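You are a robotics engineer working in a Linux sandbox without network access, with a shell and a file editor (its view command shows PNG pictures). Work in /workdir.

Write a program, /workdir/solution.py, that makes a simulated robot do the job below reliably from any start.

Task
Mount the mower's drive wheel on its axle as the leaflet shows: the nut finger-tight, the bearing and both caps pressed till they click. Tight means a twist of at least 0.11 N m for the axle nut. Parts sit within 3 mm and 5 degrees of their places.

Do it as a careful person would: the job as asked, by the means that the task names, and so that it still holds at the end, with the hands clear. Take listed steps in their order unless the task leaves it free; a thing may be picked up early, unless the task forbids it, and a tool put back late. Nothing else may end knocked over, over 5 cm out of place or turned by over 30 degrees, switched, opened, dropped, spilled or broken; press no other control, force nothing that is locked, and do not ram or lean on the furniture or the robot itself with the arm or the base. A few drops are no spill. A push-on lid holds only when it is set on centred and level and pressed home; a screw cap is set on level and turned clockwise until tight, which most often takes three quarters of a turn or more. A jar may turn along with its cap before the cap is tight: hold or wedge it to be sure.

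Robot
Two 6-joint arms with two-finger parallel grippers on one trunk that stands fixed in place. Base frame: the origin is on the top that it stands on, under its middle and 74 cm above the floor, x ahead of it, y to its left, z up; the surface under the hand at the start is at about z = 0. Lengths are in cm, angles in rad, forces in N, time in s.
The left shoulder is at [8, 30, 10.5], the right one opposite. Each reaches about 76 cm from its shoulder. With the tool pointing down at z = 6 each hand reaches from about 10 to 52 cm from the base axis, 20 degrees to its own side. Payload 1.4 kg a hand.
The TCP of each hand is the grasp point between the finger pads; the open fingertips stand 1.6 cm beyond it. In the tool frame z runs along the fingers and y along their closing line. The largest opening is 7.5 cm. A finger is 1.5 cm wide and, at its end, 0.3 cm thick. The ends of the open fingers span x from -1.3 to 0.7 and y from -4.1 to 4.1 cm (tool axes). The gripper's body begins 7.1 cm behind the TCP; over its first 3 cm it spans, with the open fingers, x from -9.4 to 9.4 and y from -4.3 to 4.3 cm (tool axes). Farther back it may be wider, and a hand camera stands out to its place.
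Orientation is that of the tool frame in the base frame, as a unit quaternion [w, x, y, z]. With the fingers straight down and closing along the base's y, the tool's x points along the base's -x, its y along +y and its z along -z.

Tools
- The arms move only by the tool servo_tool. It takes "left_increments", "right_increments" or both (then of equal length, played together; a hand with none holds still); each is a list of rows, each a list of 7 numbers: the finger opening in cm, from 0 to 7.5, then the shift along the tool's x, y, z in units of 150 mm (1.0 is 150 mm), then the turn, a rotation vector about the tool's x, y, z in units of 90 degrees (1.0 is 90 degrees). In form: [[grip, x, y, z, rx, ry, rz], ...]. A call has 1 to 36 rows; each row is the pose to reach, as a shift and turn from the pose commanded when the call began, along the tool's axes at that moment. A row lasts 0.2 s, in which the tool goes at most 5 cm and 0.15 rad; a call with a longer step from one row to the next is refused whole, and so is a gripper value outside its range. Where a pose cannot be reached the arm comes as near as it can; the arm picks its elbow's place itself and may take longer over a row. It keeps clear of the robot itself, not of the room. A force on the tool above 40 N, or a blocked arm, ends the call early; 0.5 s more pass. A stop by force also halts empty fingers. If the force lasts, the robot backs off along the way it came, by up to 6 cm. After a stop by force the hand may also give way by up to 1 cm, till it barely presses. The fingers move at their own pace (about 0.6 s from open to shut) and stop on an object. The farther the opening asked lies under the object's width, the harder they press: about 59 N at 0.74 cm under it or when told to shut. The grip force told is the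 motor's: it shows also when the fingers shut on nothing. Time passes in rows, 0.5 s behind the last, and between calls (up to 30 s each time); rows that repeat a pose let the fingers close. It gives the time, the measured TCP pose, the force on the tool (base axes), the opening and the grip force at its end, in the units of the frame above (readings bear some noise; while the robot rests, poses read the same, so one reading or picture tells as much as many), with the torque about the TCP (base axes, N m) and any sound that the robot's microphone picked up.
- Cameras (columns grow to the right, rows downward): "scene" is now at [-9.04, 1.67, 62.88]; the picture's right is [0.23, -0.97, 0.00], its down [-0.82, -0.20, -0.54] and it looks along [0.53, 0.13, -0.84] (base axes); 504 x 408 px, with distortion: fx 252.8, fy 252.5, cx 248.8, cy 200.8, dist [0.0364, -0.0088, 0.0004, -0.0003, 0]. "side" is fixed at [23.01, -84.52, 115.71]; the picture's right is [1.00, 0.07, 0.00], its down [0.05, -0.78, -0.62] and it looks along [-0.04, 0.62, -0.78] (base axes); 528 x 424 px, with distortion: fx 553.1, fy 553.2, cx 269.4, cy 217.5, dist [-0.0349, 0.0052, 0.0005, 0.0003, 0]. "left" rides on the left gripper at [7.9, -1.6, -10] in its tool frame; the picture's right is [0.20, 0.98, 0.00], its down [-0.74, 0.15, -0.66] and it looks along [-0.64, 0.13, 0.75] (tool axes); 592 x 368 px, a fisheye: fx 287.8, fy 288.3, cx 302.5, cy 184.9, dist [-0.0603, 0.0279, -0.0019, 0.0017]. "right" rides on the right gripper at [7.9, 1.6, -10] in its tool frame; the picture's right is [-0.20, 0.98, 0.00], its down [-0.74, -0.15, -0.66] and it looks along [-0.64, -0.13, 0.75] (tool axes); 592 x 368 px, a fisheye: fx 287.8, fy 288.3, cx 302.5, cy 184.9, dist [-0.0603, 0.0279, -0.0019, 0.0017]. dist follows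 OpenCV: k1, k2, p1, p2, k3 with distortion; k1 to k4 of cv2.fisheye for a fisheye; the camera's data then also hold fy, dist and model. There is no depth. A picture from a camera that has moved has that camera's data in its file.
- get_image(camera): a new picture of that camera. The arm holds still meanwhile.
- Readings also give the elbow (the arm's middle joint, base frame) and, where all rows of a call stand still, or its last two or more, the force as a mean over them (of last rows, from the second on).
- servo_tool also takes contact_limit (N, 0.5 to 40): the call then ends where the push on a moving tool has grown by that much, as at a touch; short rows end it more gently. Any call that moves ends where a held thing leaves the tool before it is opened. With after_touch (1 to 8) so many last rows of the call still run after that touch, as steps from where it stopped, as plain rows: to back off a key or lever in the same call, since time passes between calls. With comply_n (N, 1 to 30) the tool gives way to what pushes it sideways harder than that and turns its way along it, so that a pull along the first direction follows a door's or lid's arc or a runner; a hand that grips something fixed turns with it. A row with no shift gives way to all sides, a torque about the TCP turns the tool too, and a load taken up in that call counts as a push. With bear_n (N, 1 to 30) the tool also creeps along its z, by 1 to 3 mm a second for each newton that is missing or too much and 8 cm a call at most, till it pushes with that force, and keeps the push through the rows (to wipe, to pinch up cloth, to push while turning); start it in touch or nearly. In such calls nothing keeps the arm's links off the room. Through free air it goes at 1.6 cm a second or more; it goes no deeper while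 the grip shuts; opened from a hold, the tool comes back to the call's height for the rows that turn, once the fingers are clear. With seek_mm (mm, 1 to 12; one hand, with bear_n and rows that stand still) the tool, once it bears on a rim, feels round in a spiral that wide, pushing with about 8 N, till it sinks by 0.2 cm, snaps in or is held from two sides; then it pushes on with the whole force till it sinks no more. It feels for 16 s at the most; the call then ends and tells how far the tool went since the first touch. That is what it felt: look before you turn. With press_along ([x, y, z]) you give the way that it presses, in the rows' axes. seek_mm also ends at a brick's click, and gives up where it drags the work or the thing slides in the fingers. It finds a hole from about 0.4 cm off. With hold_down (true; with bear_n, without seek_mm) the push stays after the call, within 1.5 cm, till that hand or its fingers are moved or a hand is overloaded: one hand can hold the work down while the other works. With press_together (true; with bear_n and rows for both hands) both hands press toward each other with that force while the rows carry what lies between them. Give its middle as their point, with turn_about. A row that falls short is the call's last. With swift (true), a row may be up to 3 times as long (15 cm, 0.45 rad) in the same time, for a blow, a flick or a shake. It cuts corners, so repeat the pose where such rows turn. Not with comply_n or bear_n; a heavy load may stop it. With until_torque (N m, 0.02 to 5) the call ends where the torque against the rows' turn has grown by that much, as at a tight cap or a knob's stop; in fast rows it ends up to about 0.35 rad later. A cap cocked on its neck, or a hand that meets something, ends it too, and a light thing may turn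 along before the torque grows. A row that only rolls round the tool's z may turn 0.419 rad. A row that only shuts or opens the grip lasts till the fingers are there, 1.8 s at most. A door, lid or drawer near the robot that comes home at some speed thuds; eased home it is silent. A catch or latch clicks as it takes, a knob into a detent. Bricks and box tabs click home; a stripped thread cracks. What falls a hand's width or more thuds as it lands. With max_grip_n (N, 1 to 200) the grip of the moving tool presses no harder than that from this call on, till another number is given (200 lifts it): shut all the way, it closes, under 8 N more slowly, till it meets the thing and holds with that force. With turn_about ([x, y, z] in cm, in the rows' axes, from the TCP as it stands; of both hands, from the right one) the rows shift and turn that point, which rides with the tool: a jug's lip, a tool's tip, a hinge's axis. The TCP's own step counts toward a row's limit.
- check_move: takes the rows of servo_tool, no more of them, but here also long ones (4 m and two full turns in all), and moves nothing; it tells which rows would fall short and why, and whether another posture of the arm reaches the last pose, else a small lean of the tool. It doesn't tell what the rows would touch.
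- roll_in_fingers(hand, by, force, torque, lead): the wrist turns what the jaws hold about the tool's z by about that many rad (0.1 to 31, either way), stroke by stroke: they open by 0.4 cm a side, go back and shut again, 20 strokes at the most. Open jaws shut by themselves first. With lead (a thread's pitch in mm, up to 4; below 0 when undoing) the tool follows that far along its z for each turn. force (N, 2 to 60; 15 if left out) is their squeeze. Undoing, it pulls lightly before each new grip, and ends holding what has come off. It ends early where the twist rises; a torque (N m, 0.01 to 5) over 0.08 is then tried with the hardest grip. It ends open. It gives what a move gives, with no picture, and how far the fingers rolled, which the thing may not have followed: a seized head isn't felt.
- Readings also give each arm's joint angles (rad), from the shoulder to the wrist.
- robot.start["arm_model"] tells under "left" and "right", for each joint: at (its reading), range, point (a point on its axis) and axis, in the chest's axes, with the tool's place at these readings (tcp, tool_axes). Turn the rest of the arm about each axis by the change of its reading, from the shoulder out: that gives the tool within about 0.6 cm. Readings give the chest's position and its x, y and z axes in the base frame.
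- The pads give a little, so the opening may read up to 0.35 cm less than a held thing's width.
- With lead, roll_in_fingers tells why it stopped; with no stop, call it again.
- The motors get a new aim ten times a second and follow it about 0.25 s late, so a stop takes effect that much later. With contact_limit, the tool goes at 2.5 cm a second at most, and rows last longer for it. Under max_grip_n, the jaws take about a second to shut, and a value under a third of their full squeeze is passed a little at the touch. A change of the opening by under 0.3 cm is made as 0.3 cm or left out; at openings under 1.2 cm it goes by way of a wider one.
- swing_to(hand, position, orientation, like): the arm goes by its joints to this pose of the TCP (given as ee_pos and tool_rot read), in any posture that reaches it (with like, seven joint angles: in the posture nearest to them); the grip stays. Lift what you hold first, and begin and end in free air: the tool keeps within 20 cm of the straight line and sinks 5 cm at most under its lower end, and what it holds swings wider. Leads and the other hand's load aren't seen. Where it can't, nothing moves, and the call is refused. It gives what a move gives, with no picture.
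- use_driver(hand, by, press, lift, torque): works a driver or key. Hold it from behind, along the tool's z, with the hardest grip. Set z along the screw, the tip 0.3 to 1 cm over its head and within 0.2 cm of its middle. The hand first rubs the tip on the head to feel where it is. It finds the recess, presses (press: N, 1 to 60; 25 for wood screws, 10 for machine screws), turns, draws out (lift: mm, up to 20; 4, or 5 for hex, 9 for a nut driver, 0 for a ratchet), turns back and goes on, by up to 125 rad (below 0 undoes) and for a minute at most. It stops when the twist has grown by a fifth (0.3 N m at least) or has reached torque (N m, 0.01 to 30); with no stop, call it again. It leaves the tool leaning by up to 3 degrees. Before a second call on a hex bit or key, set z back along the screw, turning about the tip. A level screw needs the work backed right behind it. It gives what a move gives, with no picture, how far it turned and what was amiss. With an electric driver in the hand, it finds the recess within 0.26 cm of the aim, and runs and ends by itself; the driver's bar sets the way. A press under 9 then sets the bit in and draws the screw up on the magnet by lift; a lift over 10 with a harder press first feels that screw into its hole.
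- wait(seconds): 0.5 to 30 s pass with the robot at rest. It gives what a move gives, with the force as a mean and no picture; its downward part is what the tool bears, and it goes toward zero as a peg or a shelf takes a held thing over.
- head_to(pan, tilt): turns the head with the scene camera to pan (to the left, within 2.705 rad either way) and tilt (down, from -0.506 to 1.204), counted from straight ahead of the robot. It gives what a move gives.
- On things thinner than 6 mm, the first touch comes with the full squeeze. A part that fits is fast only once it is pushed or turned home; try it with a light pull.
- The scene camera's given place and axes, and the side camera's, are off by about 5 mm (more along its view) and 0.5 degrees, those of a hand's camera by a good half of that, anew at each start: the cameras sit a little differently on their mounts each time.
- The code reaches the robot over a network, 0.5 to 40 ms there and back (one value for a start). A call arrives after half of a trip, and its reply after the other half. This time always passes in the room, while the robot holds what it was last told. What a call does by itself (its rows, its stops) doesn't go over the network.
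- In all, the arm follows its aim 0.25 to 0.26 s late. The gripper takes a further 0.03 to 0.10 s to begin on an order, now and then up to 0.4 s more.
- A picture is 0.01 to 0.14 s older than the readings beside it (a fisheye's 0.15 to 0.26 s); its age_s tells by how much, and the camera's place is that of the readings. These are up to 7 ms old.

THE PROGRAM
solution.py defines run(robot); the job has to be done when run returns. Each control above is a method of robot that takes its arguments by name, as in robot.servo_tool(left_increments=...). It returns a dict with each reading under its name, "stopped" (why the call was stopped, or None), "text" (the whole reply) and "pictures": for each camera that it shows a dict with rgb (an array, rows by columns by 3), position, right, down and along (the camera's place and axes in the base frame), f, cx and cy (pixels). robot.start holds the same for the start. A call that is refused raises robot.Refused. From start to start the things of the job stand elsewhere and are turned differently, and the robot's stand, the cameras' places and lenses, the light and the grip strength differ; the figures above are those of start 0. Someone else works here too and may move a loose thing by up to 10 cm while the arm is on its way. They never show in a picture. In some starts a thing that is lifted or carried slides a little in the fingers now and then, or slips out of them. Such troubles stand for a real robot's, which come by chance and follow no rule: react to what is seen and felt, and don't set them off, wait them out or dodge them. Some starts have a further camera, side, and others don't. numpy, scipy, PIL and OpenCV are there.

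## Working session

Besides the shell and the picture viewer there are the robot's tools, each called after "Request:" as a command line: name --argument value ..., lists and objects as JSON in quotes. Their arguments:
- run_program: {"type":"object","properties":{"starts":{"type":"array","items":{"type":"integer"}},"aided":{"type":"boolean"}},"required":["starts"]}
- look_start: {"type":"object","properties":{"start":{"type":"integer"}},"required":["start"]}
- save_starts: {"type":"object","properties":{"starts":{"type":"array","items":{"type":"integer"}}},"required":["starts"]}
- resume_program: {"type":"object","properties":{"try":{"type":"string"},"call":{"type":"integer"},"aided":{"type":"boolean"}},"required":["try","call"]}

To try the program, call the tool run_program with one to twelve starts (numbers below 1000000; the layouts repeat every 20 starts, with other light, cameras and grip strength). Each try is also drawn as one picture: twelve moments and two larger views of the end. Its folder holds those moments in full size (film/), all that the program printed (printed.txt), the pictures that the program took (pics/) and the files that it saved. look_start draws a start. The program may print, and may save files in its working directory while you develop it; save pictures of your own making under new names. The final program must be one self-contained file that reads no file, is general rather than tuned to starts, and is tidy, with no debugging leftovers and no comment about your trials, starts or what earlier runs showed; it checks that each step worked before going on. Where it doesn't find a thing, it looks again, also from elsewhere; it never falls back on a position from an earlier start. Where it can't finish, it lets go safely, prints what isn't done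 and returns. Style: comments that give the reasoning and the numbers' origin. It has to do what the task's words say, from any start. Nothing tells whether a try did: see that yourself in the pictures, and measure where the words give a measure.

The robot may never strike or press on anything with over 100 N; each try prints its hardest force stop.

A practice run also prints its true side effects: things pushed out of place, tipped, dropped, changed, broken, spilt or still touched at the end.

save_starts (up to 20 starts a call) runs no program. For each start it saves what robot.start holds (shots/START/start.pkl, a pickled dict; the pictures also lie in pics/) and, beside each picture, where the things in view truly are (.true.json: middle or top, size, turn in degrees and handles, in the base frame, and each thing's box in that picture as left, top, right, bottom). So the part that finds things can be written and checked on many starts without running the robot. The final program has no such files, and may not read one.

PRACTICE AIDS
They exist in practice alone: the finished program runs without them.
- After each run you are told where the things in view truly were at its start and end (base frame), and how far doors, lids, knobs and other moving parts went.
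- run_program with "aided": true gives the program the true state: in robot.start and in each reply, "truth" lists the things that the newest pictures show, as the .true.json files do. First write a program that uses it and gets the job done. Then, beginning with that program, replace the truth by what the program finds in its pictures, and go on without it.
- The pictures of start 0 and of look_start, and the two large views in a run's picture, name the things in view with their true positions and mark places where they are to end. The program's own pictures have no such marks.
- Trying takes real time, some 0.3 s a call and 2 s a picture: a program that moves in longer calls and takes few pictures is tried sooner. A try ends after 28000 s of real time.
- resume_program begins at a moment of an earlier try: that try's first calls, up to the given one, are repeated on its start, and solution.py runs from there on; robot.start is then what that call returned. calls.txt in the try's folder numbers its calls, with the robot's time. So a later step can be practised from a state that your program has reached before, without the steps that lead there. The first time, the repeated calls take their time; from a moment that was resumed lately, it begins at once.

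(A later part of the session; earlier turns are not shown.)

```bash
cd /workdir && ls runs | tail -20 && cat runs/058_start2000/log.txt | head -150
```

```text
053_start1063
053_start1065
053_start1069
053_start1079
053_start1092
054_start1059
055_start2000
055_start2001
055_start2002
055_start2003
055_start2004
055_start2005
055_start2006
055_start2007
055_start2008
055_start2009
055_start2010
055_start2011
057_start2000
058_start2000
[2 2s]    call head_to {'pan': 0, 'tilt': 0.95} stopped: None {}
[4 5s]    call head_to {'pan': 0.8, 'tilt': 0.95} stopped: None {}
[6 7s]    call head_to {'pan': -0.8, 'tilt': 0.95} stopped: None {}
[7 7s] believe {'dust shield': ([43.2, -20.7], 0.99), 'pinion cap': ([28.6, -14.3], 1.0), 'wheel bearing': ([43.9, 4.4], 0.99), 'axle nut': ([30.6, -35.1], 0.96), 'hub cap': ([12.3, -3.7], 0.9)}
[8 7s]   travel left 0 [[25.3, 24.8, 16.0]]
[9 12s]   trails [  3. -14.  13.   1.   2.   2.] [ 0.37 -0.    0.04] None
[10 12s] believe {'drive wheel': ([28.2, 45.3], 0.86)}
[11 12s]   travel left 0 [[11.2, 49.3, 15.0]]
[12 16s]   trails [-10.   5.  -8.  -3.   2.  -6.] [ 0.18 -0.33 -0.04] None
[13 16s]   travel right 0 [[25.3, -24.8, 16.0]]
[14 20s]   trails [  1. -15.   8.   3.   2.   6.] [ 0.29  0.03 -0.08] None
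[15 20s] believe {}
[16 20s]   travel right 0 [[25.3, -24.8, 16.0], [11.2, -49.3, 15.0], [11.2, -49.3, 15.0]]
[17 25s]   trails [-1.  9. -1. -5. -6. -2.] [-0.12  0.16  0.18] None
[18 26s]    call head_to {'pan': 0, 'tilt': 0.95} stopped: None {}
[20 28s]    call head_to {'pan': 0.8, 'tilt': 0.95} stopped: None {}
[22 31s]    call head_to {'pan': -0.8, 'tilt': 0.95} stopped: None {}
[23 31s]   fit 1 pic 6 board: share 0.90 seen 1.00 [27.04 16.97  0.    0.   -0.02 -0.01]
[23 31s] believe {}
[25 31s]   travel right 0 [[11.2, -49.3, 15.0], [14.6, -10.8, 15.5], [21.5, 4.7, 15.0]]
[27 41s]   trails [ 7. 12. -7.  3.  6.  5.] [ 0.13 -0.19  0.26] None
[28 41s]   fit 2 pic 9 base: share 0.97 seen 0.87 [26.06 17.48  1.83  2.65 -1.02  0.13]
[28 41s]   fit 3 pic 9 fingers: share 0.95 seen 1.00 [ 21.79   4.48  15.55 -93.87 145.35   7.26]
[28 41s] calibrate right [5.  5.5] dq [-0.52  1.72  0.62 -0.1   0.45 -0.24  0.45  0.78] foot [ 0.65  0.23 -0.  ] [-0.03 -0.89] mount [ 0.02 -0.03  0.07] last [27.039 16.967 -0.001  0.   ]
[30 41s]   travel right 0 [[19.5, 0.1, 20.0]]
[31 46s]   trails [  5. -11.   3.  -4.  -1.   6.] [ 0.21 -0.04 -0.26] None
[32 46s]   fit 4 pic 10 base: share 0.98 seen 1.00 [27.29 16.99  0.39  0.56 -0.56 -0.52]
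[32 46s]   fit 5 pic 10 fingers: share 0.90 seen 1.00 [ 19.79   0.05  19.99 -86.1  133.04  18.31]
[32 46s] calibrate right [0.9 0.4 0.8 0.4] dq [-0.32  0.45  1.64  0.9  -0.1   0.03  0.34  0.88] foot [ 1.57  0.97 -0.  ] [-0.16 -1.19] mount [ 0.06 -0.23  0.14] last [27.038 16.965 -0.002  0.   ]
[34 46s]   travel right 0 [[17.0, 6.7, 14.0]]
[35 49s]   trails [ 4.  6. -0. -1.  6.  4.] [ 0.03 -0.08  0.18] None
[36 49s]   fit 6 pic 11 base: share 0.95 seen 0.89 [27.11 17.01  0.05  0.12 -0.18 -0.2 ]
[36 49s]   fit 7 pic 11 fingers: share 0.90 seen 1.00 [ 17.     6.67  14.22 -76.78 147.52  -6.15]
[36 49s] calibrate right [1.5 0.5 0.4 0.5 1.1 0.8] dq [-0.55  0.57  1.44  0.92 -0.27 -0.24  0.31  0.85] foot [1.47 0.91 0.02] [-0.25 -1.2 ] mount [ 0.06 -0.23  0.13] last [27.038 16.965 -0.001 -0.   ]
[38 49s]   travel right 0 [[21.5, 4.7, 13.5]]
[39 52s]   trails [ -5.   2.  -5.   2. -10.   6.] [-0.03 -0.08 -0.09] None
[40 52s]   fit 8 pic 12 base: share 0.96 seen 0.71 [27.16 16.87  0.05 -0.    0.35 -0.41]
[40 52s]   fit 9 pic 12 fingers: share 0.99 seen 1.00 [ 21.49   4.65  13.47 -48.07 170.47   4.05]
[40 52s] calibrate right [2.5 0.7 0.7 0.5 1.5 0.8 3.5 0.6] dq [-0.49  0.29  1.73  0.84 -0.12 -0.32  0.4   0.82] foot [ 1.44  1.02 -0.01] [-0.22 -1.1 ] mount [ 0.06 -0.24  0.13] last [27.038 16.965 -0.001  0.   ]
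[42 52s]   travel right 0 [[17.5, -4.4, 12.0]]
[43 55s]   trails [  3. -11.   2.  -3.  -0.  -4.] [ 0.07 -0.04 -0.21] None
[44 55s]   fit 10 pic 13 base: share 0.98 seen 0.72 [26.7  16.92 -0.04  0.06 -0.12  0.57]
[44 55s]   fit 11 pic 13 fingers: share 0.99 seen 1.00 [  17.52   -4.48   11.86   97.03 -150.93    0.6 ]
[44 55s] calibrate right [1.7 0.7 1.3 0.6 1.5 0.9 5.1 0.7 4.3 0.5] dq [-0.01  0.7   0.9   1.31 -0.22  0.52  0.39  0.96] foot [ 1.78  0.79 -0.09] [-0.3  -1.28] mount [ 0.06 -0.24  0.13] last [27.038 16.966 -0.005  0.   ]
[46 55s]   travel right 0 [[21.5, 4.7, 13.5]]
[47 58s]   trails [  6.  13. -13.   7.   4.  -9.] [ 0.05 -0.22  0.14] None
[48 58s]   fit 12 pic 14 base: share 0.92 seen 0.83 [27.03 16.97 -0.08 -0.14 -0.08 -0.25]
[48 58s]   fit 13 pic 14 fingers: share 1.00 seen 1.00 [  21.58    4.44   13.68 -134.67  113.06    1.99]
[48 58s] calibrate right [1.3 0.8 1.3 0.6 1.7 1.  5.2 0.7 4.3 0.6 1.6 0.8] dq [-0.03  0.62  0.94  1.31 -0.25  0.48  0.37  0.96] foot [ 1.78  0.8  -0.09] [-0.32 -1.25] mount [ 0.07 -0.24  0.13] last [27.038 16.966 -0.005  0.   ]
[49 58s]   travel right 0 [[19.9, 1.0, 13.5], [11.2, -49.3, 15.0], [11.2, -49.3, 15.0]]
[51 66s]   trails [-7. -6.  8.  1. -2.  6.] [ 0.14 -0.21  0.04] None
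[53 66s]   travel left 0 [[11.2, 49.3, 15.0], [27.0, 17.0, 15.0], [27.0, 17.0, 15.0]]
[54 72s]   trails [-0.  6. -8. -0. -2. -4.] [-0.18  0.12 -0.02] None
[55 72s]   fit 14 pic 15 base: share 0.95 seen 0.92 [26.02 16.6   0.47  1.49  0.28  1.41]
[55 72s]   fit 15 pic 15 fingers: share 0.97 seen 1.00 [ 26.49  17.04  15.23  49.09 173.18   0.14]
[55 72s] calibrate left [9.5 4.4] dq [-0.42  0.23  0.32 -1.14 -0.31 -0.97  0.44  0.78] foot [ 0.36  0.41 -0.01] [-0.02 -0.88] mount [0.06 0.01 0.18] last [27.039 16.966  0.002  0.   ]
[57 72s]   travel left 0 [[22.8, 19.6, 20.0]]
[58 76s]   trails [ 5. -5.  8. -6.  6.  7.] [0.02 0.02 0.1 ] None
[59 76s]   fit 16 pic 16 base: share 0.95 seen 0.89 [27.04 16.88 -0.11  0.57  0.08  1.13]
[59 76s]   fit 17 pic 16 fingers: share 1.00 seen 1.00 [ 22.57  19.59  20.16  42.95 149.76  -9.55]
[59 76s] calibrate left [0.2 0.5 0.2 0.5] dq [-0.49  0.18  0.24 -1.44 -1.03 -1.67  0.44  0.82] foot [ 0.17  0.97 -0.03] [-0.01 -0.9 ] mount [0.11 0.1  0.33] last [27.04  16.965  0.005  0.   ]
[61 76s]   travel left 0 [[29.7, 21.2, 14.0]]
[62 79s]   trails [ -6.   9. -11.   5.  -7.  -8.] [-0.2   0.01 -0.04] None
[63 79s]   fit 18 pic 17 base: share 0.97 seen 0.88 [27.01 17.    0.04 -0.04  0.09  0.49]
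[63 79s]   fit 19 pic 17 fingers: share 0.98 seen 1.00 [  29.42   21.16   14.05  -77.54 -160.17   18.05]
[63 79s] calibrate left [0.9 0.4 0.4 0.6 1.3 0.3] dq [-0.41  0.16  0.22 -1.47 -0.95 -1.67  0.44  0.88] foot [ 0.15  0.96 -0.04] [-0.06 -0.84] mount [0.11 0.11 0.33] last [27.04  16.965  0.005  0.   ]
[65 79s]   travel left 0 [[27.0, 17.0, 13.5]]
[66 83s]   trails [  3. -10.   5.  -0.   3.  -8.] [ 0.09 -0.06 -0.12] None
[67 83s]   fit 20 pic 18 base: share 0.93 seen 0.72 [27.16 17.01  0.01  0.03 -0.6   0.03]
[67 83s]   fit 21 pic 18 fingers: share 1.00 seen 1.00 [  27.09   16.87   13.47 -138.87 -114.15    0.44]
[67 83s] calibrate left [0.9 0.8 0.7 0.7 2.1 0.5 3.1 0.5] dq [-0.59  0.19  0.01 -1.35 -1.1  -1.83  0.41  0.81] foot [ 0.05  1.   -0.02] [ 0.17 -0.69] mount [0.12 0.09 0.34] last [27.04  16.965  0.004  0.   ]
[69 83s]   travel left 0 [[20.5, 21.0, 12.0]]
[70 88s]   trails [ 1. -9.  7. -4.  3.  6.] [ 0.07 -0.06  0.03] None
[71 88s]   fit 22 pic 19 base: share 0.94 seen 0.77 [27.09 17.06  0.02 -0.01 -0.11  0.54]
[71 88s]   fit 23 pic 19 fingers: share 0.98 seen 1.00 [  20.48   20.92   12.1   -49.59 -172.85    0.28]
[71 88s] calibrate left [1.6 0.6 1.3 0.6 1.9 0.3 3.1 0.4 2.4 0.4] dq [-0.77  0.17 -0.02 -1.34 -1.1  -2.12  0.4   0.78] foot [-0.01  0.91 -0.03] [ 0.17 -0.63] mount [0.12 0.1  0.34] last [27.04  16.965  0.003  0.   ]
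[73 88s]   travel left 0 [[20.5, 21.0, 12.0], [27.0, 17.0, 13.5], [27.0, 17.0, 13.5]]
[74 92s]   trails [-2.  1.  0. -3. -1.  9.] [-0.11  0.04  0.02] None
[75 92s]   fit 24 pic 20 base: share 0.92 seen 0.88 [27.1  17.02 -0.05 -0.2  -0.09  0.4 ]
[75 92s]   fit 25 pic 20 fingers: share 0.81 seen 1.00 [  26.88   16.91   13.56   57.84 -170.41   -0.15]
[75 92s] calibrate left [1.9 0.6 1.6 0.7 1.9 0.4 3.4 0.5 2.  0.4 2.4 0.5] dq [-0.74  0.1   0.02 -1.29 -1.1  -2.16  0.43  0.76] foot [ 0.02  0.89 -0.02] [ 0.18 -0.61] mount [0.11 0.09 0.33] last [27.04  16.965  0.003  0.   ]
[75 92s] believe {'dust shield': ([43.7, -21.3], 0.99), 'pinion gear': ([37.4, 17.7], 0.83), 'pinion cap': ([28.6, -14.3], 1.0), 'drive wheel': ([29.6, 46.4], 0.88), 'wheel bearing': ([43.9, 4.4], 1.0), 'axle nut': ([30.6, -35.6], 0.98), 'hub cap': ([12.5, -2.2], 0.92)}
[75 92s] == saved surveyed at call 75 real 107
[76 92s] choose pinion gear 26 left False lean 0
[77 92s]   travel left 0 [[37.4, 17.7, 6.0]]
[78 107s]   trails [ -0.   9. -10.  -5.  -0.  -1.] [-0.35  0.12  0.08] None
[79 107s]   fit 26 pic 21 pinion gear: share 0.90 seen 1.00 [36.96 17.56 -0.1   0.07 -0.04 13.27]
[79 107s] calibrate left [0.6 1.6 0.7 1.9 0.4 3.4 0.5 2.  0.4 2.4 0.5 0.6] dq [-0.74  0.07  0.04 -1.29 -1.11 -2.17  0.42  0.75] foot [ 0.03  0.89 -0.02] [ 0.19 -0.61] mount [0.11 0.09 0.33] last [36.946 17.553  0.231 -0.071]
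[80 107s] choose pinion gear 50 left False lean 0
[81 107s]   travel left 0 [[36.9, 17.6, 4.6]]
[82 110s]   trails [  5.   2.  12. -10.  -0.  -9.] [0.19 0.08 0.36] None
[84 112s]   settled 1 [-0.02  0.03 -0.02 -0.07  0.01 -0.01] lag [ 4.4  3.5 10.4 -8.4  0.7 -6.6]
[85 112s]   fit 27 pic 22 pinion gear: share 0.93 seen 1.00 [36.86 17.37 -0.08  0.08  0.09 12.88]
[85 112s] calibrate left [1.8 0.6 1.9 0.4 3.3 0.5 2.  0.3 2.4 0.5 2.5 2.7] dq [-0.77  0.07  0.05 -1.29 -1.15 -2.2   0.42  0.75] foot [ 0.03  0.89 -0.02] [ 0.22 -0.63] mount [0.11 0.09 0.33] last [36.916 17.476  0.228 -0.074]
[86 114s]   settled 0 [ 0.   -0.    0.07 -0.07  0.24 -0.03] lag [ 4.4  3.5 10.4 -8.4  0.7 -6.6]
[87 116s]    call servo_tool {'max_grip_n': 200} stopped: None {}
[88 116s]   load moved [-0.09 -0.05  0.1  -0.04 -0.14 -0.04] opening 2.42
[88 116s]   fit 28 pic 23 held pinion gear: share 0.73 seen 0.59 [36.8  17.34  0.06 -0.13 -0.26 12.99]
[90 118s]   load moved [-0.    0.01 -0.01 -0.04  0.4   0.06] opening 2.42
[90 118s]   fit 29 pic 24 held pinion gear: share 0.94 seen 0.59 [36.63 17.46  2.38  0.32  1.23 13.1 ]
[91 120s]    call head_to {'pan': 0, 'tilt': 0.95} stopped: None {}
[92 120s]   check dust shield 0.99 [-0.5  0.6]
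[92 120s]   check drive wheel 0.18 [ 27.  -39.9]
[93 122s]    call head_to {'pan': 0.8, 'tilt': 0.95} stopped: None {}
[94 122s]   check dust shield 0.99 [-1.5  0.7]
[94 122s]   check drive wheel 0.2 [ 26.4 -39.5]
[95 124s]    call head_to {'pan': -0.8, 'tilt': 0.95} stopped: None {}
[96 124s]   check dust shield 0.99 [-0. -0.]
[96 124s]   check drive wheel 0.62 [ 38.6 -75.4]
[98 124s]   travel left 0 [[36.8, 17.4, 8.0], [11.0, 46.3, 12.0], [14.0, 56.0, 4.3]]
[100 132s]   trails [ -3.   4. -10.  -4.  -0.  -5.] [-0.03 -0.38 -0.08] pinion gear
[101 132s]   load moved [ 0.   -0.    0.04 -0.29  0.17  2.32] opening 2.42
[101 132s]   fit 30 pic 28 held pinion gear: share 0.73 seen 0.60 [13.92 55.55  2.52 -0.65  0.38 82.43]
[102 134s]   lower 1.30 at [ 0.15 -0.05  1.64 -0.28 -0.52  0.5 ] F [0.1, 0.6, 1.4]
[103 135s]   lower 0.60 at [ 0.08 -0.04  0.76 -0.02 -0.12  0.35] F [0.6, -0.4, 1.3]
[104 137s]   lower -0.30 at [ 0.1  -0.    0.13 -0.11 -0.36  0.34] F [0.7, 2.2, 6.1]
[105 138s]    call servo_tool {'max_grip_n': 200} stopped: None {}
[106 140s] == saved before_dust_shield at call 106 real 164
[107 140s] choose dust shield 160 left False lean 48
[108 140s]   travel left 0 [[12.2, 50.1, 8.0], [22.1, 8.4, 19.0], [43.4, -20.1, 6.1]]
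[110 151s]   trails [ 2. 13. -8. -8.  0.  5.] [-0.04  0.27  0.42] None
[111 151s]   fit 31 pic 29 dust shield: share 0.75 seen 0.87 [ 44.1  -20.41  -0.    -0.03   0.01   5.39]
[111 151s]   fit 32 pic 29 turned: share 0.75 seen 0.87 [ 44.1  -20.41  -0.    -0.02   0.     5.46]
[111 151s] calibrate left [0.6 1.9 0.4 3.3 0.5 2.  0.3 2.4 0.5 2.5 2.7 0. ] dq [-0.78  0.07  0.05 -1.3  -1.16 -2.2   0.42  0.75] foot [ 0.04  0.89 -0.02] [ 0.22 -0.64] mount [0.11 0.09 0.33] last [ 44.102 -20.412   0.095  -0.003]
[112 151s] choose dust shield 158 left False lean 48
[113 151s]   travel left 0 [[44.0, -19.3, 4.8]]
[114 155s]   trails [-1.  9. -0.  3. -4. -6.] [ 0.02 -0.11  0.56] None
[117 159s]   settled 1 [-0.09  0.07 -0.11 -0.1  -0.19 -0.14] lag [-3.  13.4 -0.3 -0.5 -7.2 -6. ]
[118 159s]   fit 33 pic 30 dust shield: share 0.65 seen 1.00 [ 44.36 -20.16   0.01  -0.52  -0.08   4.74]
[118 159s] calibrate left [2.1 0.3 3.6 0.4 1.9 0.3 2.3 0.5 2.5 2.7 4.5 5. ] dq [-0.74 -0.    0.33 -1.4  -1.12 -2.26  0.58  0.9 ] foot [0.11 0.84 0.03] [ 0.17 -0.71] mount [0.11 0.1  0.34] last [ 44.199 -20.256   0.09   -0.103]
[124 165s]   settled 4 [-0.19  0.08 -0.   -0.2  -0.33  0.16] lag [-2.1 -5.8 11.4 15.3  5.9 -2.1]
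[125 167s]    call servo_tool {'max_grip_n': 200} stopped: None {}
[126 167s]   load moved [ 0.02  0.1  -0.02  0.74  0.15 -2.17] opening 2.3
[126 167s]   fit 34 pic 31 held dust shield: share 0.64 seen 0.88 [ 44.18 -20.28  -0.04   0.57   0.26   2.98]
[128 169s]   load moved [  0.     0.02   0.     0.02  -0.02 -12.14] opening 2.3
[128 169s]   fit 35 pic 32 held dust shield: share 0.70 seen 0.88 [ 43.94 -19.98   1.91   1.42   1.26  -9.12]
[130 169s]   travel left 0 [[26.9, 3.2, 15.5], [15.5, 55.3, 15.5], [19.8, 66.9, 4.3]]
[133 181s]   trails [ 6.  4. -9. -7.  1. 10.] [-0.23 -0.31 -0.12] dust shield
[134 181s]   load moved [-0.03 -0.02 -0.01 -0.   -0.05  1.58] opening 2.3
[134 181s]   fit 36 pic 33 held dust shield: share 0.65 seen 0.89 [20.78 66.61  2.41 -0.24  0.32 81.57]
[135 183s]   lower 1.30 at [-0.19  0.24  1.48  0.31  0.12  0.56] F [0.5, -1.4, 0.2]
[136 185s]   lower 0.60 at [0.08 0.18 0.7  0.33 0.04 0.35] F [0.3, -0.8, 1.1]
[137 186s]   lower -0.30 at [ 0.22  0.06  0.18 -0.09 -0.41  0.14] F [-1.0, -0.1, 3.1]
[138 188s]    call servo_tool {'max_grip_n': 200} stopped: None {}
[139 190s] == saved laid1 at call 139 real 218
[140 190s] choose dust shield 5 left True lean 0
[141 190s]   travel left 0 [[19.8, 67.2, 8.0], [21.0, 67.2, 8.0], [21.0, 67.2, 6.2]]
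[142 194s]   trails [  3.  11.   9. -10.   5.  -6.] [-0.02  0.04  0.64] None
[143 194s]   fit 37 pic 34 dust shield: share 0.87 seen 0.87 [20.61 67.21  0.05 -0.32 -0.25 93.3 ]
[143 194s]   fit 38 pic 34 turned: share 0.87 seen 0.87 [20.61 67.21  0.05 -0.37 -0.31 93.27]
```

```bash
cd /workdir && wc -l src/*.py && cat dev/drv_2000.py && cat dev/drv_full.py && cat build.py
```

```text
   267 src/a_geometry.py
   157 src/b_things.py
   308 src/c_arm.py
   105 src/d_room.py
   224 src/e_finding.py
   371 src/f_bench.py
   536 src/g_job.py
  1968 total
import sys
sys.path.insert(0,'/workdir/dev')
from dbg import *
ST['limit']=1800
MODE='@'
def run(robot):
    robot.start.update({k:v for k,v in pickle.load(open('/workdir/shots/2000/start.pkl','rb')).items() if k not in robot.start})
    ST['calls']=1; job=Job(robot)
    job.persist(job.survey); job.save('surveyed')
    for part in (WHEEL, GEAR, PINION_CAP, BEARING, NUT, HUB_CAP): job.persist(job.make_room, part)
    job.save('before_dust_shield')
    sp,pd,cp,lo=Job.spare_places,Job.put_down,Job.check_places,Job.lower
    st={'n':0}
    def spare(self,arm,part):          # no hand-over place until the left arm has it, and the far corner only at first
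        s,c=sp(self,arm,part)
        k=s[:,1,3]>50 if st['n']==0 and (MODE!='look' or not arm.load) else np.ones(len(s),bool)
        return s[k],c[k]
    def put_down(self,arm):
        if st['n']==0:
            if MODE!='look': Job.check_places=lambda *a:None
            if MODE=='aslant': Job.lower=lambda *a,**k:lo(*a,**k)*0
        try: pd(self,arm)
        finally: st['n']+=1; Job.check_places=cp; Job.lower=lo; self.save(f"laid{st['n']}")
    Job.spare_places,Job.put_down=spare,put_down
    job.persist(job.mount,SHIELD)
    job.persist(job.withdraw)
import sys
sys.path.insert(0,'/workdir/dev')
from dbg import *
ST['limit']=4500
import glob,sys,re
src=''.join(open(f).read() for f in sorted(glob.glob('/workdir/src/[a-z]_*.py')))
open('/workdir/dev/core.py','w').write(src)
if 'final' in sys.argv:
    out=''.join(l for l in src.splitlines(True) if not l.rstrip().endswith('# DBG'))
    open('/workdir/solution.py','w').write(out)
```

```bash
cd /workdir && cat src/f_bench.py
```

```text
# ---------------------------------------------------------------- what is on the bench

LOOSE = np.r_[[1.] * 3, [rad(3)] * 3]            # how far a fit may move a thing that is only roughly known
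SURE = np.r_[[.15] * 3, [rad(.4)] * 3]           # ... and one that is known from the calibrated arm
CONVINCING = .72                                 # likeness in colour that the leaflet's pictures of the parts do not reach
MERIT = 9                                        # see Fit: fallen parts score 12 and more, other things mostly under 6
FITS = .6                                        # share of edges that agree: mostly over 0.7 on the part, under 0.58 on others
SEATED = .65                                     # ... on a seat: over 0.7 with the part, under 0.6 without


def outward(arm, bearing, radius, z, turn=np.eye(4)):
    """A tool pose this far out from the arm's foot, with the least lean that reaches it, or None."""
    T = flat(*arm.foot, bearing) @ frame((radius, 0, z)) @ turn @ DOWN
    poses = leaned(T, np.array(bearing), rad(np.arange(0, 60, 4)))
    reached = arm.reach(poses)[1] > .06
    return poses[reached.argmax()] if reached.any() else None


def locate(cam, part, pose, reach, turns=(0,), heights=(0,), give=.3):
    """Fits a part that stands level within `reach` of a pose, turned and raised by about one of these amounts.

    Before its turn is known, a strong edge nearby can outshine it. So a wide search fits the best four spots."""
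    shifts, fits = lattice(reach, max(.07, reach / 30), heights), []
    score = strengths(cam, pose, part.edges(cam.eye(pose)), shifts, 1.2)
    for _ in range(4 if reach > 1 else 1):
        best = shifts[score.argmax()]
        score[norm(shifts[:, :2] - best[:2], axis=1) < .7] = -1
        tries = [scan(cam, T, part.edges(cam.eye(T)), lattice(.21, .07)) for T in spun(frame(best) @ pose, np.array(turns))]
        fits.append(Fit(cam, part.edges, max(tries, key=lambda t: t[0])[1], np.r_[[give] * 3, rad([.5, .5, 4 if part.repeat else .01])]))
    return max(fits, key=lambda fit: fit.merit)


def side_hole(cam, pose):
    """The shield's pose, turned so that its hole for the drive shaft lies where the wood shows through; None if it is hidden.

    Ratios of colour tell that even in the hand's shadow: the hole scores over 0.16, the bare disc under 0.05."""
    poses = spun(pose, rad(np.arange(360))) @ flat(SHAFT_X, 0)
    warmth = np.log(cv2.GaussianBlur(cam.rgb, (0, 0), 1) + 4) @ np.float32([1.2, 0, -.8])
    inner, outer = (cam.project(put(poses, points)) for points in (np.r_[ring(.2, .2, 6), ring(.45, .2, 12)], ring(1., .2, 18)))
    score = np.percentile(sample(warmth, inner), 30, 1) - np.percentile(sample(warmth, outer), 70, 1)
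    score *= cam.sees(inner).mean(1) > .7
    return poses[score.argmax()] @ flat(-SHAFT_X, 0) if score.max() > .1 else None


class Bench:
    """The robot with what it knows of the bench: the base, the parts and the room to move."""

    def __init__(self, robot):
        self.robot, self.reply = robot, robot.start
        self.clicked = False             # whether the newest push fit is home
        self.arms = [Arm(self, side, robot.start) for side in ('left', 'right')]
        self.main = self.busy = None     # the arm that mounts; the arm that is not parked
        self.base = None
        self.last_look = None            # the main arm's angles, and the base's pose before its camera then
        self.places, self.mounted = {}, set()                # where the loose parts lie; those that are on their seats
        self.dropped = {}                                    # those that may lie any way up, and near where
        self.sightings = {part: [] for part in PARTS}        # (likeness, place) from all pictures
        self.misses = {part: [] for part in PARTS}           # places where a close look did not find it
        self.overview, self.movables = [], []                # the head's first pictures and the parts in them
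        self.clutter = np.zeros(MAP_SHAPE, np.float32)
        self.bare = np.zeros(GRID.shape[:2], bool)           # where wood has been seen

    def call(self, name, **arguments):
        try:
            reply = getattr(self.robot, name)(**arguments)
        except self.robot.Refused as refusal:
            raise Trouble(f'{name} was refused: {refusal}') from None
        if 'left_ee_pos' in reply:
            self.reply = reply
        self.note(name, arguments, reply)  # DBG
        for sound in re.findall('snap|pop', str(reply.get('heard'))):        # a push fit snaps in and pops out
            self.clicked = sound == 'snap'
        return reply

    def seat(self, part):
        """Where a part belongs. Counting from the last close look takes out the arm's error thereabouts."""
        base = self.main.camera_pose(self.last_look[0]) @ self.last_look[1] if self.last_look else self.base.pose
        return base @ part.place

    def fixtures(self):
        """Bodies of the low, fixed things: the feet of pole and arms, the base and what is mounted on it."""
        bodies = [np.r_[ring(6, 0), ring(5, 2)]] + [box((-4.7, 4.7), (-10.5, 10.5), (0, .5)) + (*arm.foot, 0) for arm in self.arms]
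        if self.base:
            bodies += [put(self.base.pose, body) for body in (
                box(BOARD_X, BOARD_Y, (0, BOARD_TOP)), np.r_[ring(.6, 0), ring(.6, AXLE_TOP)],
                ring(.6, SHAFT_TOP) + (SHAFT_X, 0, 0), ring(1.6, BOARD_TOP + 1.6) + (3.4, -11.3, 0))]    # the last: the lever's knob
        return bodies + [body for part in self.mounted for body in part.bodies(self.base.pose @ part.place)]

    def heights(self, arm, without=None, ahead=False):
        """The height map of all that this arm has to keep clear of: now, or `ahead` when that part's turn has come."""
        other, = (a for a in self.arms if a is not arm)
        bodies = other.bodies()[:3 if other is self.busy else None]                # a busy arm will be parked first
        bodies += [ring(5, 15) + (*arm.foot, 0), box((-16, 0), (-2, 2), [50])]     # the arm's own foot and the pole
        poses = {part: place.pose for part, place in self.places.items() if part is not without}
        if ahead:
            poses.update({part: self.base.pose @ part.place for part in PARTS[:PARTS.index(without.upright)]})
        bodies += [body for part, pose in poses.items() for body in part.bodies(pose)]
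        return np.maximum(self.clutter, relief(self.fixtures() + bodies))

    def park(self, arm):
        """Draws an arm in and turns it as far to its own side as the room allows."""
        heights, points = self.heights(arm), hand_points(arm.grip)
        poses = np.array([outward(arm, np.sign(arm.foot[1]) * rad(a), 20, 15) for a in range(75, -1, -15)])
        travel(arm, poses[(overlap(swollen(heights, 3.5), poses, points) + np.arange(6) / 10).argmin()], heights)
        self.busy = None

    def use(self, arm):
        """Gives one arm the bench: the other stands aside."""
        if self.busy not in (arm, None):
            self.park(self.busy)
        self.busy = arm

    # ---- finding things

    def look_around(self):
        for pan in (0, .8, -.8):
            self.call('head_to', pan=pan, tilt=.95)
            cam = Camera(self.call('get_image', camera='scene')['pictures']['scene'])
            cam.hide(body for arm in self.arms for body in arm.bodies(.7))
            self.record(None, cam)  # DBG
            yield cam

    def look_from(self, arm, goal, margin):
        """A picture from the open hand at this pose; None if it cannot get there or would not keep this margin to the things."""
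        if goal is None or overlap(swollen(self.heights(arm), margin), goal, hand_points(7.5)) > 0:
            return None
        self.use(arm)
        arm.grip, heights = 7.5, self.heights(arm)
        if accessible(arm, goal, heights, 0):
            travel(arm, goal, heights)
            return arm.look()

    def look_down(self, arm, at, z, yaw=0.):
        """A picture over a place, from this height or as much more as the room demands; None if it is out of reach."""
        goals = [outward(arm, arm.bearing(at), max(norm(at[:2] - arm.foot), 17), z + rise, flat(0, 0, yaw)) for rise in (0, 3, 6)]
        return next(filter(None, (self.look_from(arm, goal, margin) for margin in (1.5, .25) for goal in goals)), None)

    def look_everywhere(self):
        """Pictures from ever more places: from the hand as it is, from the head, then from both hands all round."""
        if self.busy:
            yield self.busy.look()
            self.park(self.busy)
        yield from self.look_around()
        for arm in self.arms:
            for bearing in np.sign(arm.foot[1]) * rad([60, 30, 0, -35, -70, -105]):
                if cam := self.look_from(arm, outward(arm, bearing, 20, 16), 2):
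                    yield cam
        if self.busy:
            self.park(self.busy)
        yield from self.look_around()

    def search(self, cam):
        """Notes whatever looks like a part in a picture, and forgets what has given way to bare wood."""
        plan = Plan(cam, self.fixtures())
        self.bare |= plan.wood
        close = plan.wood & (norm(GRID - plan.eye, axis=-1) < 30)        # from farther off a small part may blur into it
        gone = cv2.erode(np.uint8(close), np.ones((11, 11))).repeat(2, 0).repeat(2, 1)
        for part in PARTS:
            if part not in self.mounted:
                self.sightings[part] = [s for s in self.sightings[part] if not gone[cells(s[1])]]
                self.sightings[part] += [(likeness, at) for likeness, at in plan.spots(part)
                                         if min(norm(at - arm.foot) for arm in self.arms) < 64]
        return plan

    def best_guess(self, part):
        """The likeliest sighting; one that another part fits better or that was tried in vain counts less."""
        def worth(likeness, at):
            if part in self.dropped and self.clutter[cells(at)]:         # that was there before the part fell
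                likeness *= .2
            rivals = {other for other in PARTS if other is not part and other not in self.mounted
                      for l, p in self.sightings[other] if l > likeness and norm(p - at) < 1.5}
            taken = any(norm(self.places[other].at[:2] - at) < 2 for other in rivals if other in self.places)
            return likeness * (.5 if taken else .8 if rivals else 1) * .5 ** sum(norm(p - at) < 2 for p in self.misses[part])
        return max(((worth(*s), s[1]) for s in self.sightings[part]), key=lambda s: s[0], default=(0, None))

    def unmap(self, *parts):
        """Takes parts off the map of clutter, as they are known by their places."""
        self.movables += [body for part in parts for body in part.bodies(self.places[part].pose, 1.)]
        self.clutter = map_clutter(self.overview, self.fixtures() + self.movables)

    def find(self, part):
        """Settles on a place for a part. A weak sighting will do only after a look from everywhere."""
        if part in self.places:
            return
        pictures = self.look_everywhere()
        while self.best_guess(part)[0] < CONVINCING and (cam := next(pictures, None)):
            self.search(cam)
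        worth, at = self.best_guess(part)
        if worth < .05:
            raise Trouble(f'the {part.name} is nowhere to be seen')
        self.log('believe', part.name, np.round(at, 1), round(worth, 2))  # DBG
        self.places[part] = Place(*at)
        if worth > CONVINCING:           # else it may be something taller, and stays on the map until it is seen close up
            self.unmap(part)

    def make_out_near(self, cams, part, at):
        """The fits of a dropped part near a place, or None. What another part or the axle explains does not count."""
        others = [place.at[:2] for place in self.places.values()] + [self.base.at[:2]] * (part in (GEAR, BEARING))
        supports = relief(self.fixtures() + [body for other, place in self.places.items() for body in other.bodies(place.pose)])
        ways = [make_out(cams, part, spot, supports) for spot in (likely_spots(cams, part, at, supports) if part in TUMBLING else [at])]
        for w in ways: self.log('  candidate', np.round(w[0].pose[:3, 3], 1), round(merit(w), 1), np.round([f.share for f in w], 2))  # DBG
        return max((fits for fits in ways if merit(fits) > MERIT and all(norm(fits[0].pose[:2, 3] - p) > 1.5 for p in others)),
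                   key=merit, default=None)

    def take_stock(self):
        guesses = {part: self.best_guess(part) for part in PARTS if part not in self.places}
        found = {part: Place(*at) for part, (worth, at) in guesses.items() if worth > CONVINCING}
        self.log('believe', {p.name: (np.round(g[1], 1).tolist(), round(float(g[0]), 2)) for p, g in guesses.items() if p in found})  # DBG
        self.places.update(found)
        self.unmap(*found)

    def check_places(self, arm):
        """Follows the two wide parts if someone has moved them; the head places them to about 1.5 cm."""
        wide = [part for part in (SHIELD, WHEEL) if part in self.places]
        for cam in self.look_around() if wide else []:
            cam.hide(arm.load.bodies(arm.pose @ arm.hold, 1.))
            plan = Plan(cam, self.fixtures())
            self.bare |= plan.wood
            for part in wide:
                likeness, at = max(plan.spots(part), key=lambda spot: spot[0], default=(0, None))
                self.log('  check', part.name, round(likeness, 2), likeness and np.round(at - self.places[part].at[:2], 1))  # DBG
                if likeness > CONVINCING and 3 < norm(at - self.places[part].at[:2]) < 12:
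                    self.places[part] = Place(*at)

    def survey(self):
        """Maps the bench with the arms in two postures, finds the base, and calibrates both arms on it."""
        self.overview, views = [self.search(cam) for cam in self.look_around()], []
        self.take_stock()
        for arm in self.arms:            # each arm hides its own corner from the head, so it looks there before it parks
            side = np.sign(arm.foot[1])
            self.use(arm)
            travel(arm, outward(arm, side * rad(-15), 20, 16, flat(0, 0, side * rad(70))), self.heights(arm))
            views.append((arm, arm.look()))
            self.search(views[-1][1])
            self.take_stock()
            self.park(arm)
        self.overview += [self.search(cam) for cam in self.look_around()]
        for cam in chain([self.overview[i].cam for i in (3, 4, 5, 0, 1, 2)], self.look_everywhere()):
            fit = Plan(cam).board()
            if fit and fit.share > .7 and fit.seen > .7:
                break
        else:
            raise Trouble('the base with the axle is nowhere to be seen')
        self.show(cam, 'board', fit)  # DBG
        # From here on all places are counted as this picture has them.
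        self.base = Place(*fit.pose[:2, 3], yaw_of(fit.pose), spread=(.05, .05, rad(1), .01))
        self.take_stock()
        other, self.main = sorted(self.arms, key=lambda arm: -norm(arm.foot - self.base.at[:2]))
        views += self.measure_arm(other, Place(*self.base.at, spread=self.base.spread))
        views += self.measure_arm(self.main, self.base)
        # With the base masked out and the arms calibrated, all pictures are gone through once more.
        self.sightings, self.places, self.movables = {part: [] for part in PARTS}, {}, []
        self.overview = [self.search(plan.cam) for plan in self.overview]
        for arm, cam in views:
            self.search(arm.placed(cam))
        self.take_stock()

    # ---- close looks

    def measure_arm(self, arm, base):
        """Looks at the base from several sides to learn how the arm differs from its readings; gives the pictures."""
        cams, axle = [], base.pose[:3, 3]
        distance = norm(axle[:2] - arm.foot)
        for back, aside, z, yaw, lean, tip in ((0, 0, 15, 0, 0, 0), (5, 0, 20, 0, 25, 0), (0, 5, 14, -20, 0, 12),
                                               (0, 0, 13.5, -70, 0, 0), (10, 0, 12, 0, 0, 0), (0, 0, 13.5, 70, 0, 0)):
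            turn = frame((0, aside, 0), rad([-tip, -lean, 0])) @ flat(0, 0, rad(yaw) * (1 if distance < 42 else .5))
            cam = self.look_from(arm, outward(arm, arm.bearing(axle), max(min(distance, 38) - back, 17), z, turn), 1.5)
            if cam is None:
                continue
            cams.append(cam)
            wide = not arm.views
            # An error of place shifts the base along the bench, one of angle (up to 9 degrees at first) across the view.
            view = axle - cam.pose[:3, 3]
            across = lattice(.16 if wide else .05, .007) @ np.linalg.svd(view[None])[2][::-1] * norm(view)
            shifts = np.r_[lattice(5. if wide else 1.6, .2), across]
            tries = [scan(cam, base.pose @ flat(0, 0, yaw), base_edges(cam.eye(base.pose)), shifts, 2)
                     for yaw in rad([-9, -6, -3, 0, 3, 6, 9] if wide else [-1.5, 1.5])]
            fit = Fit(cam, base_edges, max(tries, key=lambda t: t[0])[1], LOOSE, (8, 6, 4, 3, 2, 1.5))
            self.show(cam, 'base', fit)  # DBG
            if fit.share > .68 and fit.seen > .4:
                arm.learn(cam, fit, base)
                self.see_fingers(arm, cam)
                arm.calibrate()
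        if arm is self.main and not arm.views:
            raise Trouble('the hand camera does not make out the base')
        return [(arm, cam) for cam in cams]

    def see_fingers(self, arm, cam):
        """The fingers' outline tells how the camera really sits on its mount."""
        cam.hidden[:] = 0
        model = finger_edges(cam.opening)
        start = scan(cam, cam.tool, model, lattice(.7, .05, (-.5, -.25, 0, .25, .5)))[1]
        fit = Fit(cam, lambda eye: model, start, np.r_[[.3] * 3, [rad(.1)] * 3])
        self.show(cam, 'fingers', fit)  # DBG
        if fit.share > .65:
            arm.learn(cam, fit, None)

    def sight(self, arm, cam, part):
        """Measures a loose part under the hand anew; tells whether it was there and its turn was made out."""
        heights = np.arange(-.8, 1.3, .4) if part.radius > 5 else [0]          # a wide part shows an error of height, too
        fit = locate(cam, part, self.places[part].pose, 2.3 + part.radius / 4, np.arange(0, part.repeat + .01, rad(5)), heights)
        self.show(cam, part.name, fit)  # DBG
        if fit.share < FITS or fit.seen < .4:
            self.search(cam)
            return False
        if part is SHIELD:
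            pose = side_hole(cam, fit.pose)
            if pose is None:
                return False
            fit = locate(cam, part, pose, .07)
            self.show(cam, 'turned', fit)  # DBG
        place = self.places[part] = Place(*fit.pose[:2, 3], yaw_of(fit.pose))
        if self.clutter[cells(place.at)]:
            self.unmap(part)
        arm.learn(cam, fit, place)
        arm.calibrate()
        return True

    def refine(self, arm, cam, part):
        """Corrects a part's place by one more picture. A fallen part's model is rough, so it may miss in one."""
        fit = locate(cam, part, self.places[part].pose, .5 if part is part.upright else .9)
        self.show(cam, part.name, fit)  # DBG
        if fit.share > FITS and fit.seen > .4:
            arm.learn(cam, fit, self.places[part])
            arm.calibrate()
        elif part is part.upright:
            self.search(cam)
            self.give_up(part, 'is no longer under the hand')

    def give_up(self, part, why):
        """Drops the belief in a part's place, so that the next attempt looks for it afresh."""
        at, misses = self.places.pop(part).at[:2], self.misses[part.upright]
        if any(norm(at - miss) < 3 for miss in misses):                  # twice in vain at one spot: it may lie aslant there
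            self.dropped.setdefault(part.upright, np.r_[at, 0])
        misses.append(at)
        raise Trouble(f'the {part.name} {why}')

    def see_load(self, arm, cam, sideways=.05):
        """Where the part really sits in the fingers: it may have slid, most likely downward."""
        part, pose = arm.load, cam.tool @ arm.hold
        if not arm.holds:
            raise Trouble(f"the {part.name} is not gripped: the opening is {arm.read('opening')} cm")
        spread = np.r_[sideways, sideways, .15, rad([1, 1, 3 if part.repeat else .01])]
        slid = scan(cam, pose, part.edges(cam.eye(pose)), np.outer(np.arange(-.8, .2, .04), UP))[1]
        fit = max((Fit(cam, part.edges, start, spread) for start in (pose, slid)), key=lambda fit: fit.share)
        if part is SHIELD:               # it may have turned as well; a side hole that shows is worth over 10 in merit
            starts = spun(fit.pose, rad([-15, -10, -5, 5, 10, 15]))
            turned = max((Fit(cam, part.edges, start, spread) for start in starts), key=lambda fit: fit.merit)
            fit = turned if turned.merit > fit.merit + 7 else fit
        self.log('  load moved', np.round(twist(inv(pose) @ fit.pose) * [1, 1, 1, 57.3, 57.3, 57.3], 2), 'opening', cam.opening)  # DBG
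        self.show(cam, 'held ' + part.name, fit)  # DBG
        if fit.share > .4:
            arm.hold = inv(cam.tool) @ fit.pose

    def see_assembly(self, cam, doubtful=None):
        """Learns from a picture how the base (or the wheel that covers it) really stands before the main hand."""
        arm = self.main
        if arm.load:
            cam.hide(arm.load.bodies(cam.tool @ arm.hold, .1))
        place, edges, above = np.eye(4), base_edges, PARTS
        if WHEEL in self.mounted and WHEEL is not doubtful:
            place, edges, above = WHEEL.place, WHEEL.edges, [BEARING, NUT, HUB_CAP]
            cam.hide([put(self.base.pose, np.r_[ring(.7, AXLE_TOP - 2), ring(.7, AXLE_TOP)])])
        cam.hide(body for part in above if part in self.mounted for body in part.bodies(self.seat(part), .15))
        fit = Fit(cam, edges, self.base.pose @ place, SURE, (6, 4, 3, 2, 1.5))
        self.log('  seat moved', np.round(twist(inv(self.base.pose @ place) @ fit.pose) * [1, 1, 1, 57.3, 57.3, 57.3], 2), fit.agree.sum())  # DBG
        self.show(cam, 'seat', fit)  # DBG
        if fit.share > .5 and fit.agree.sum() > 25:
            self.last_look = cam.angles, inv(cam.pose) @ fit.pose @ inv(place)
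```

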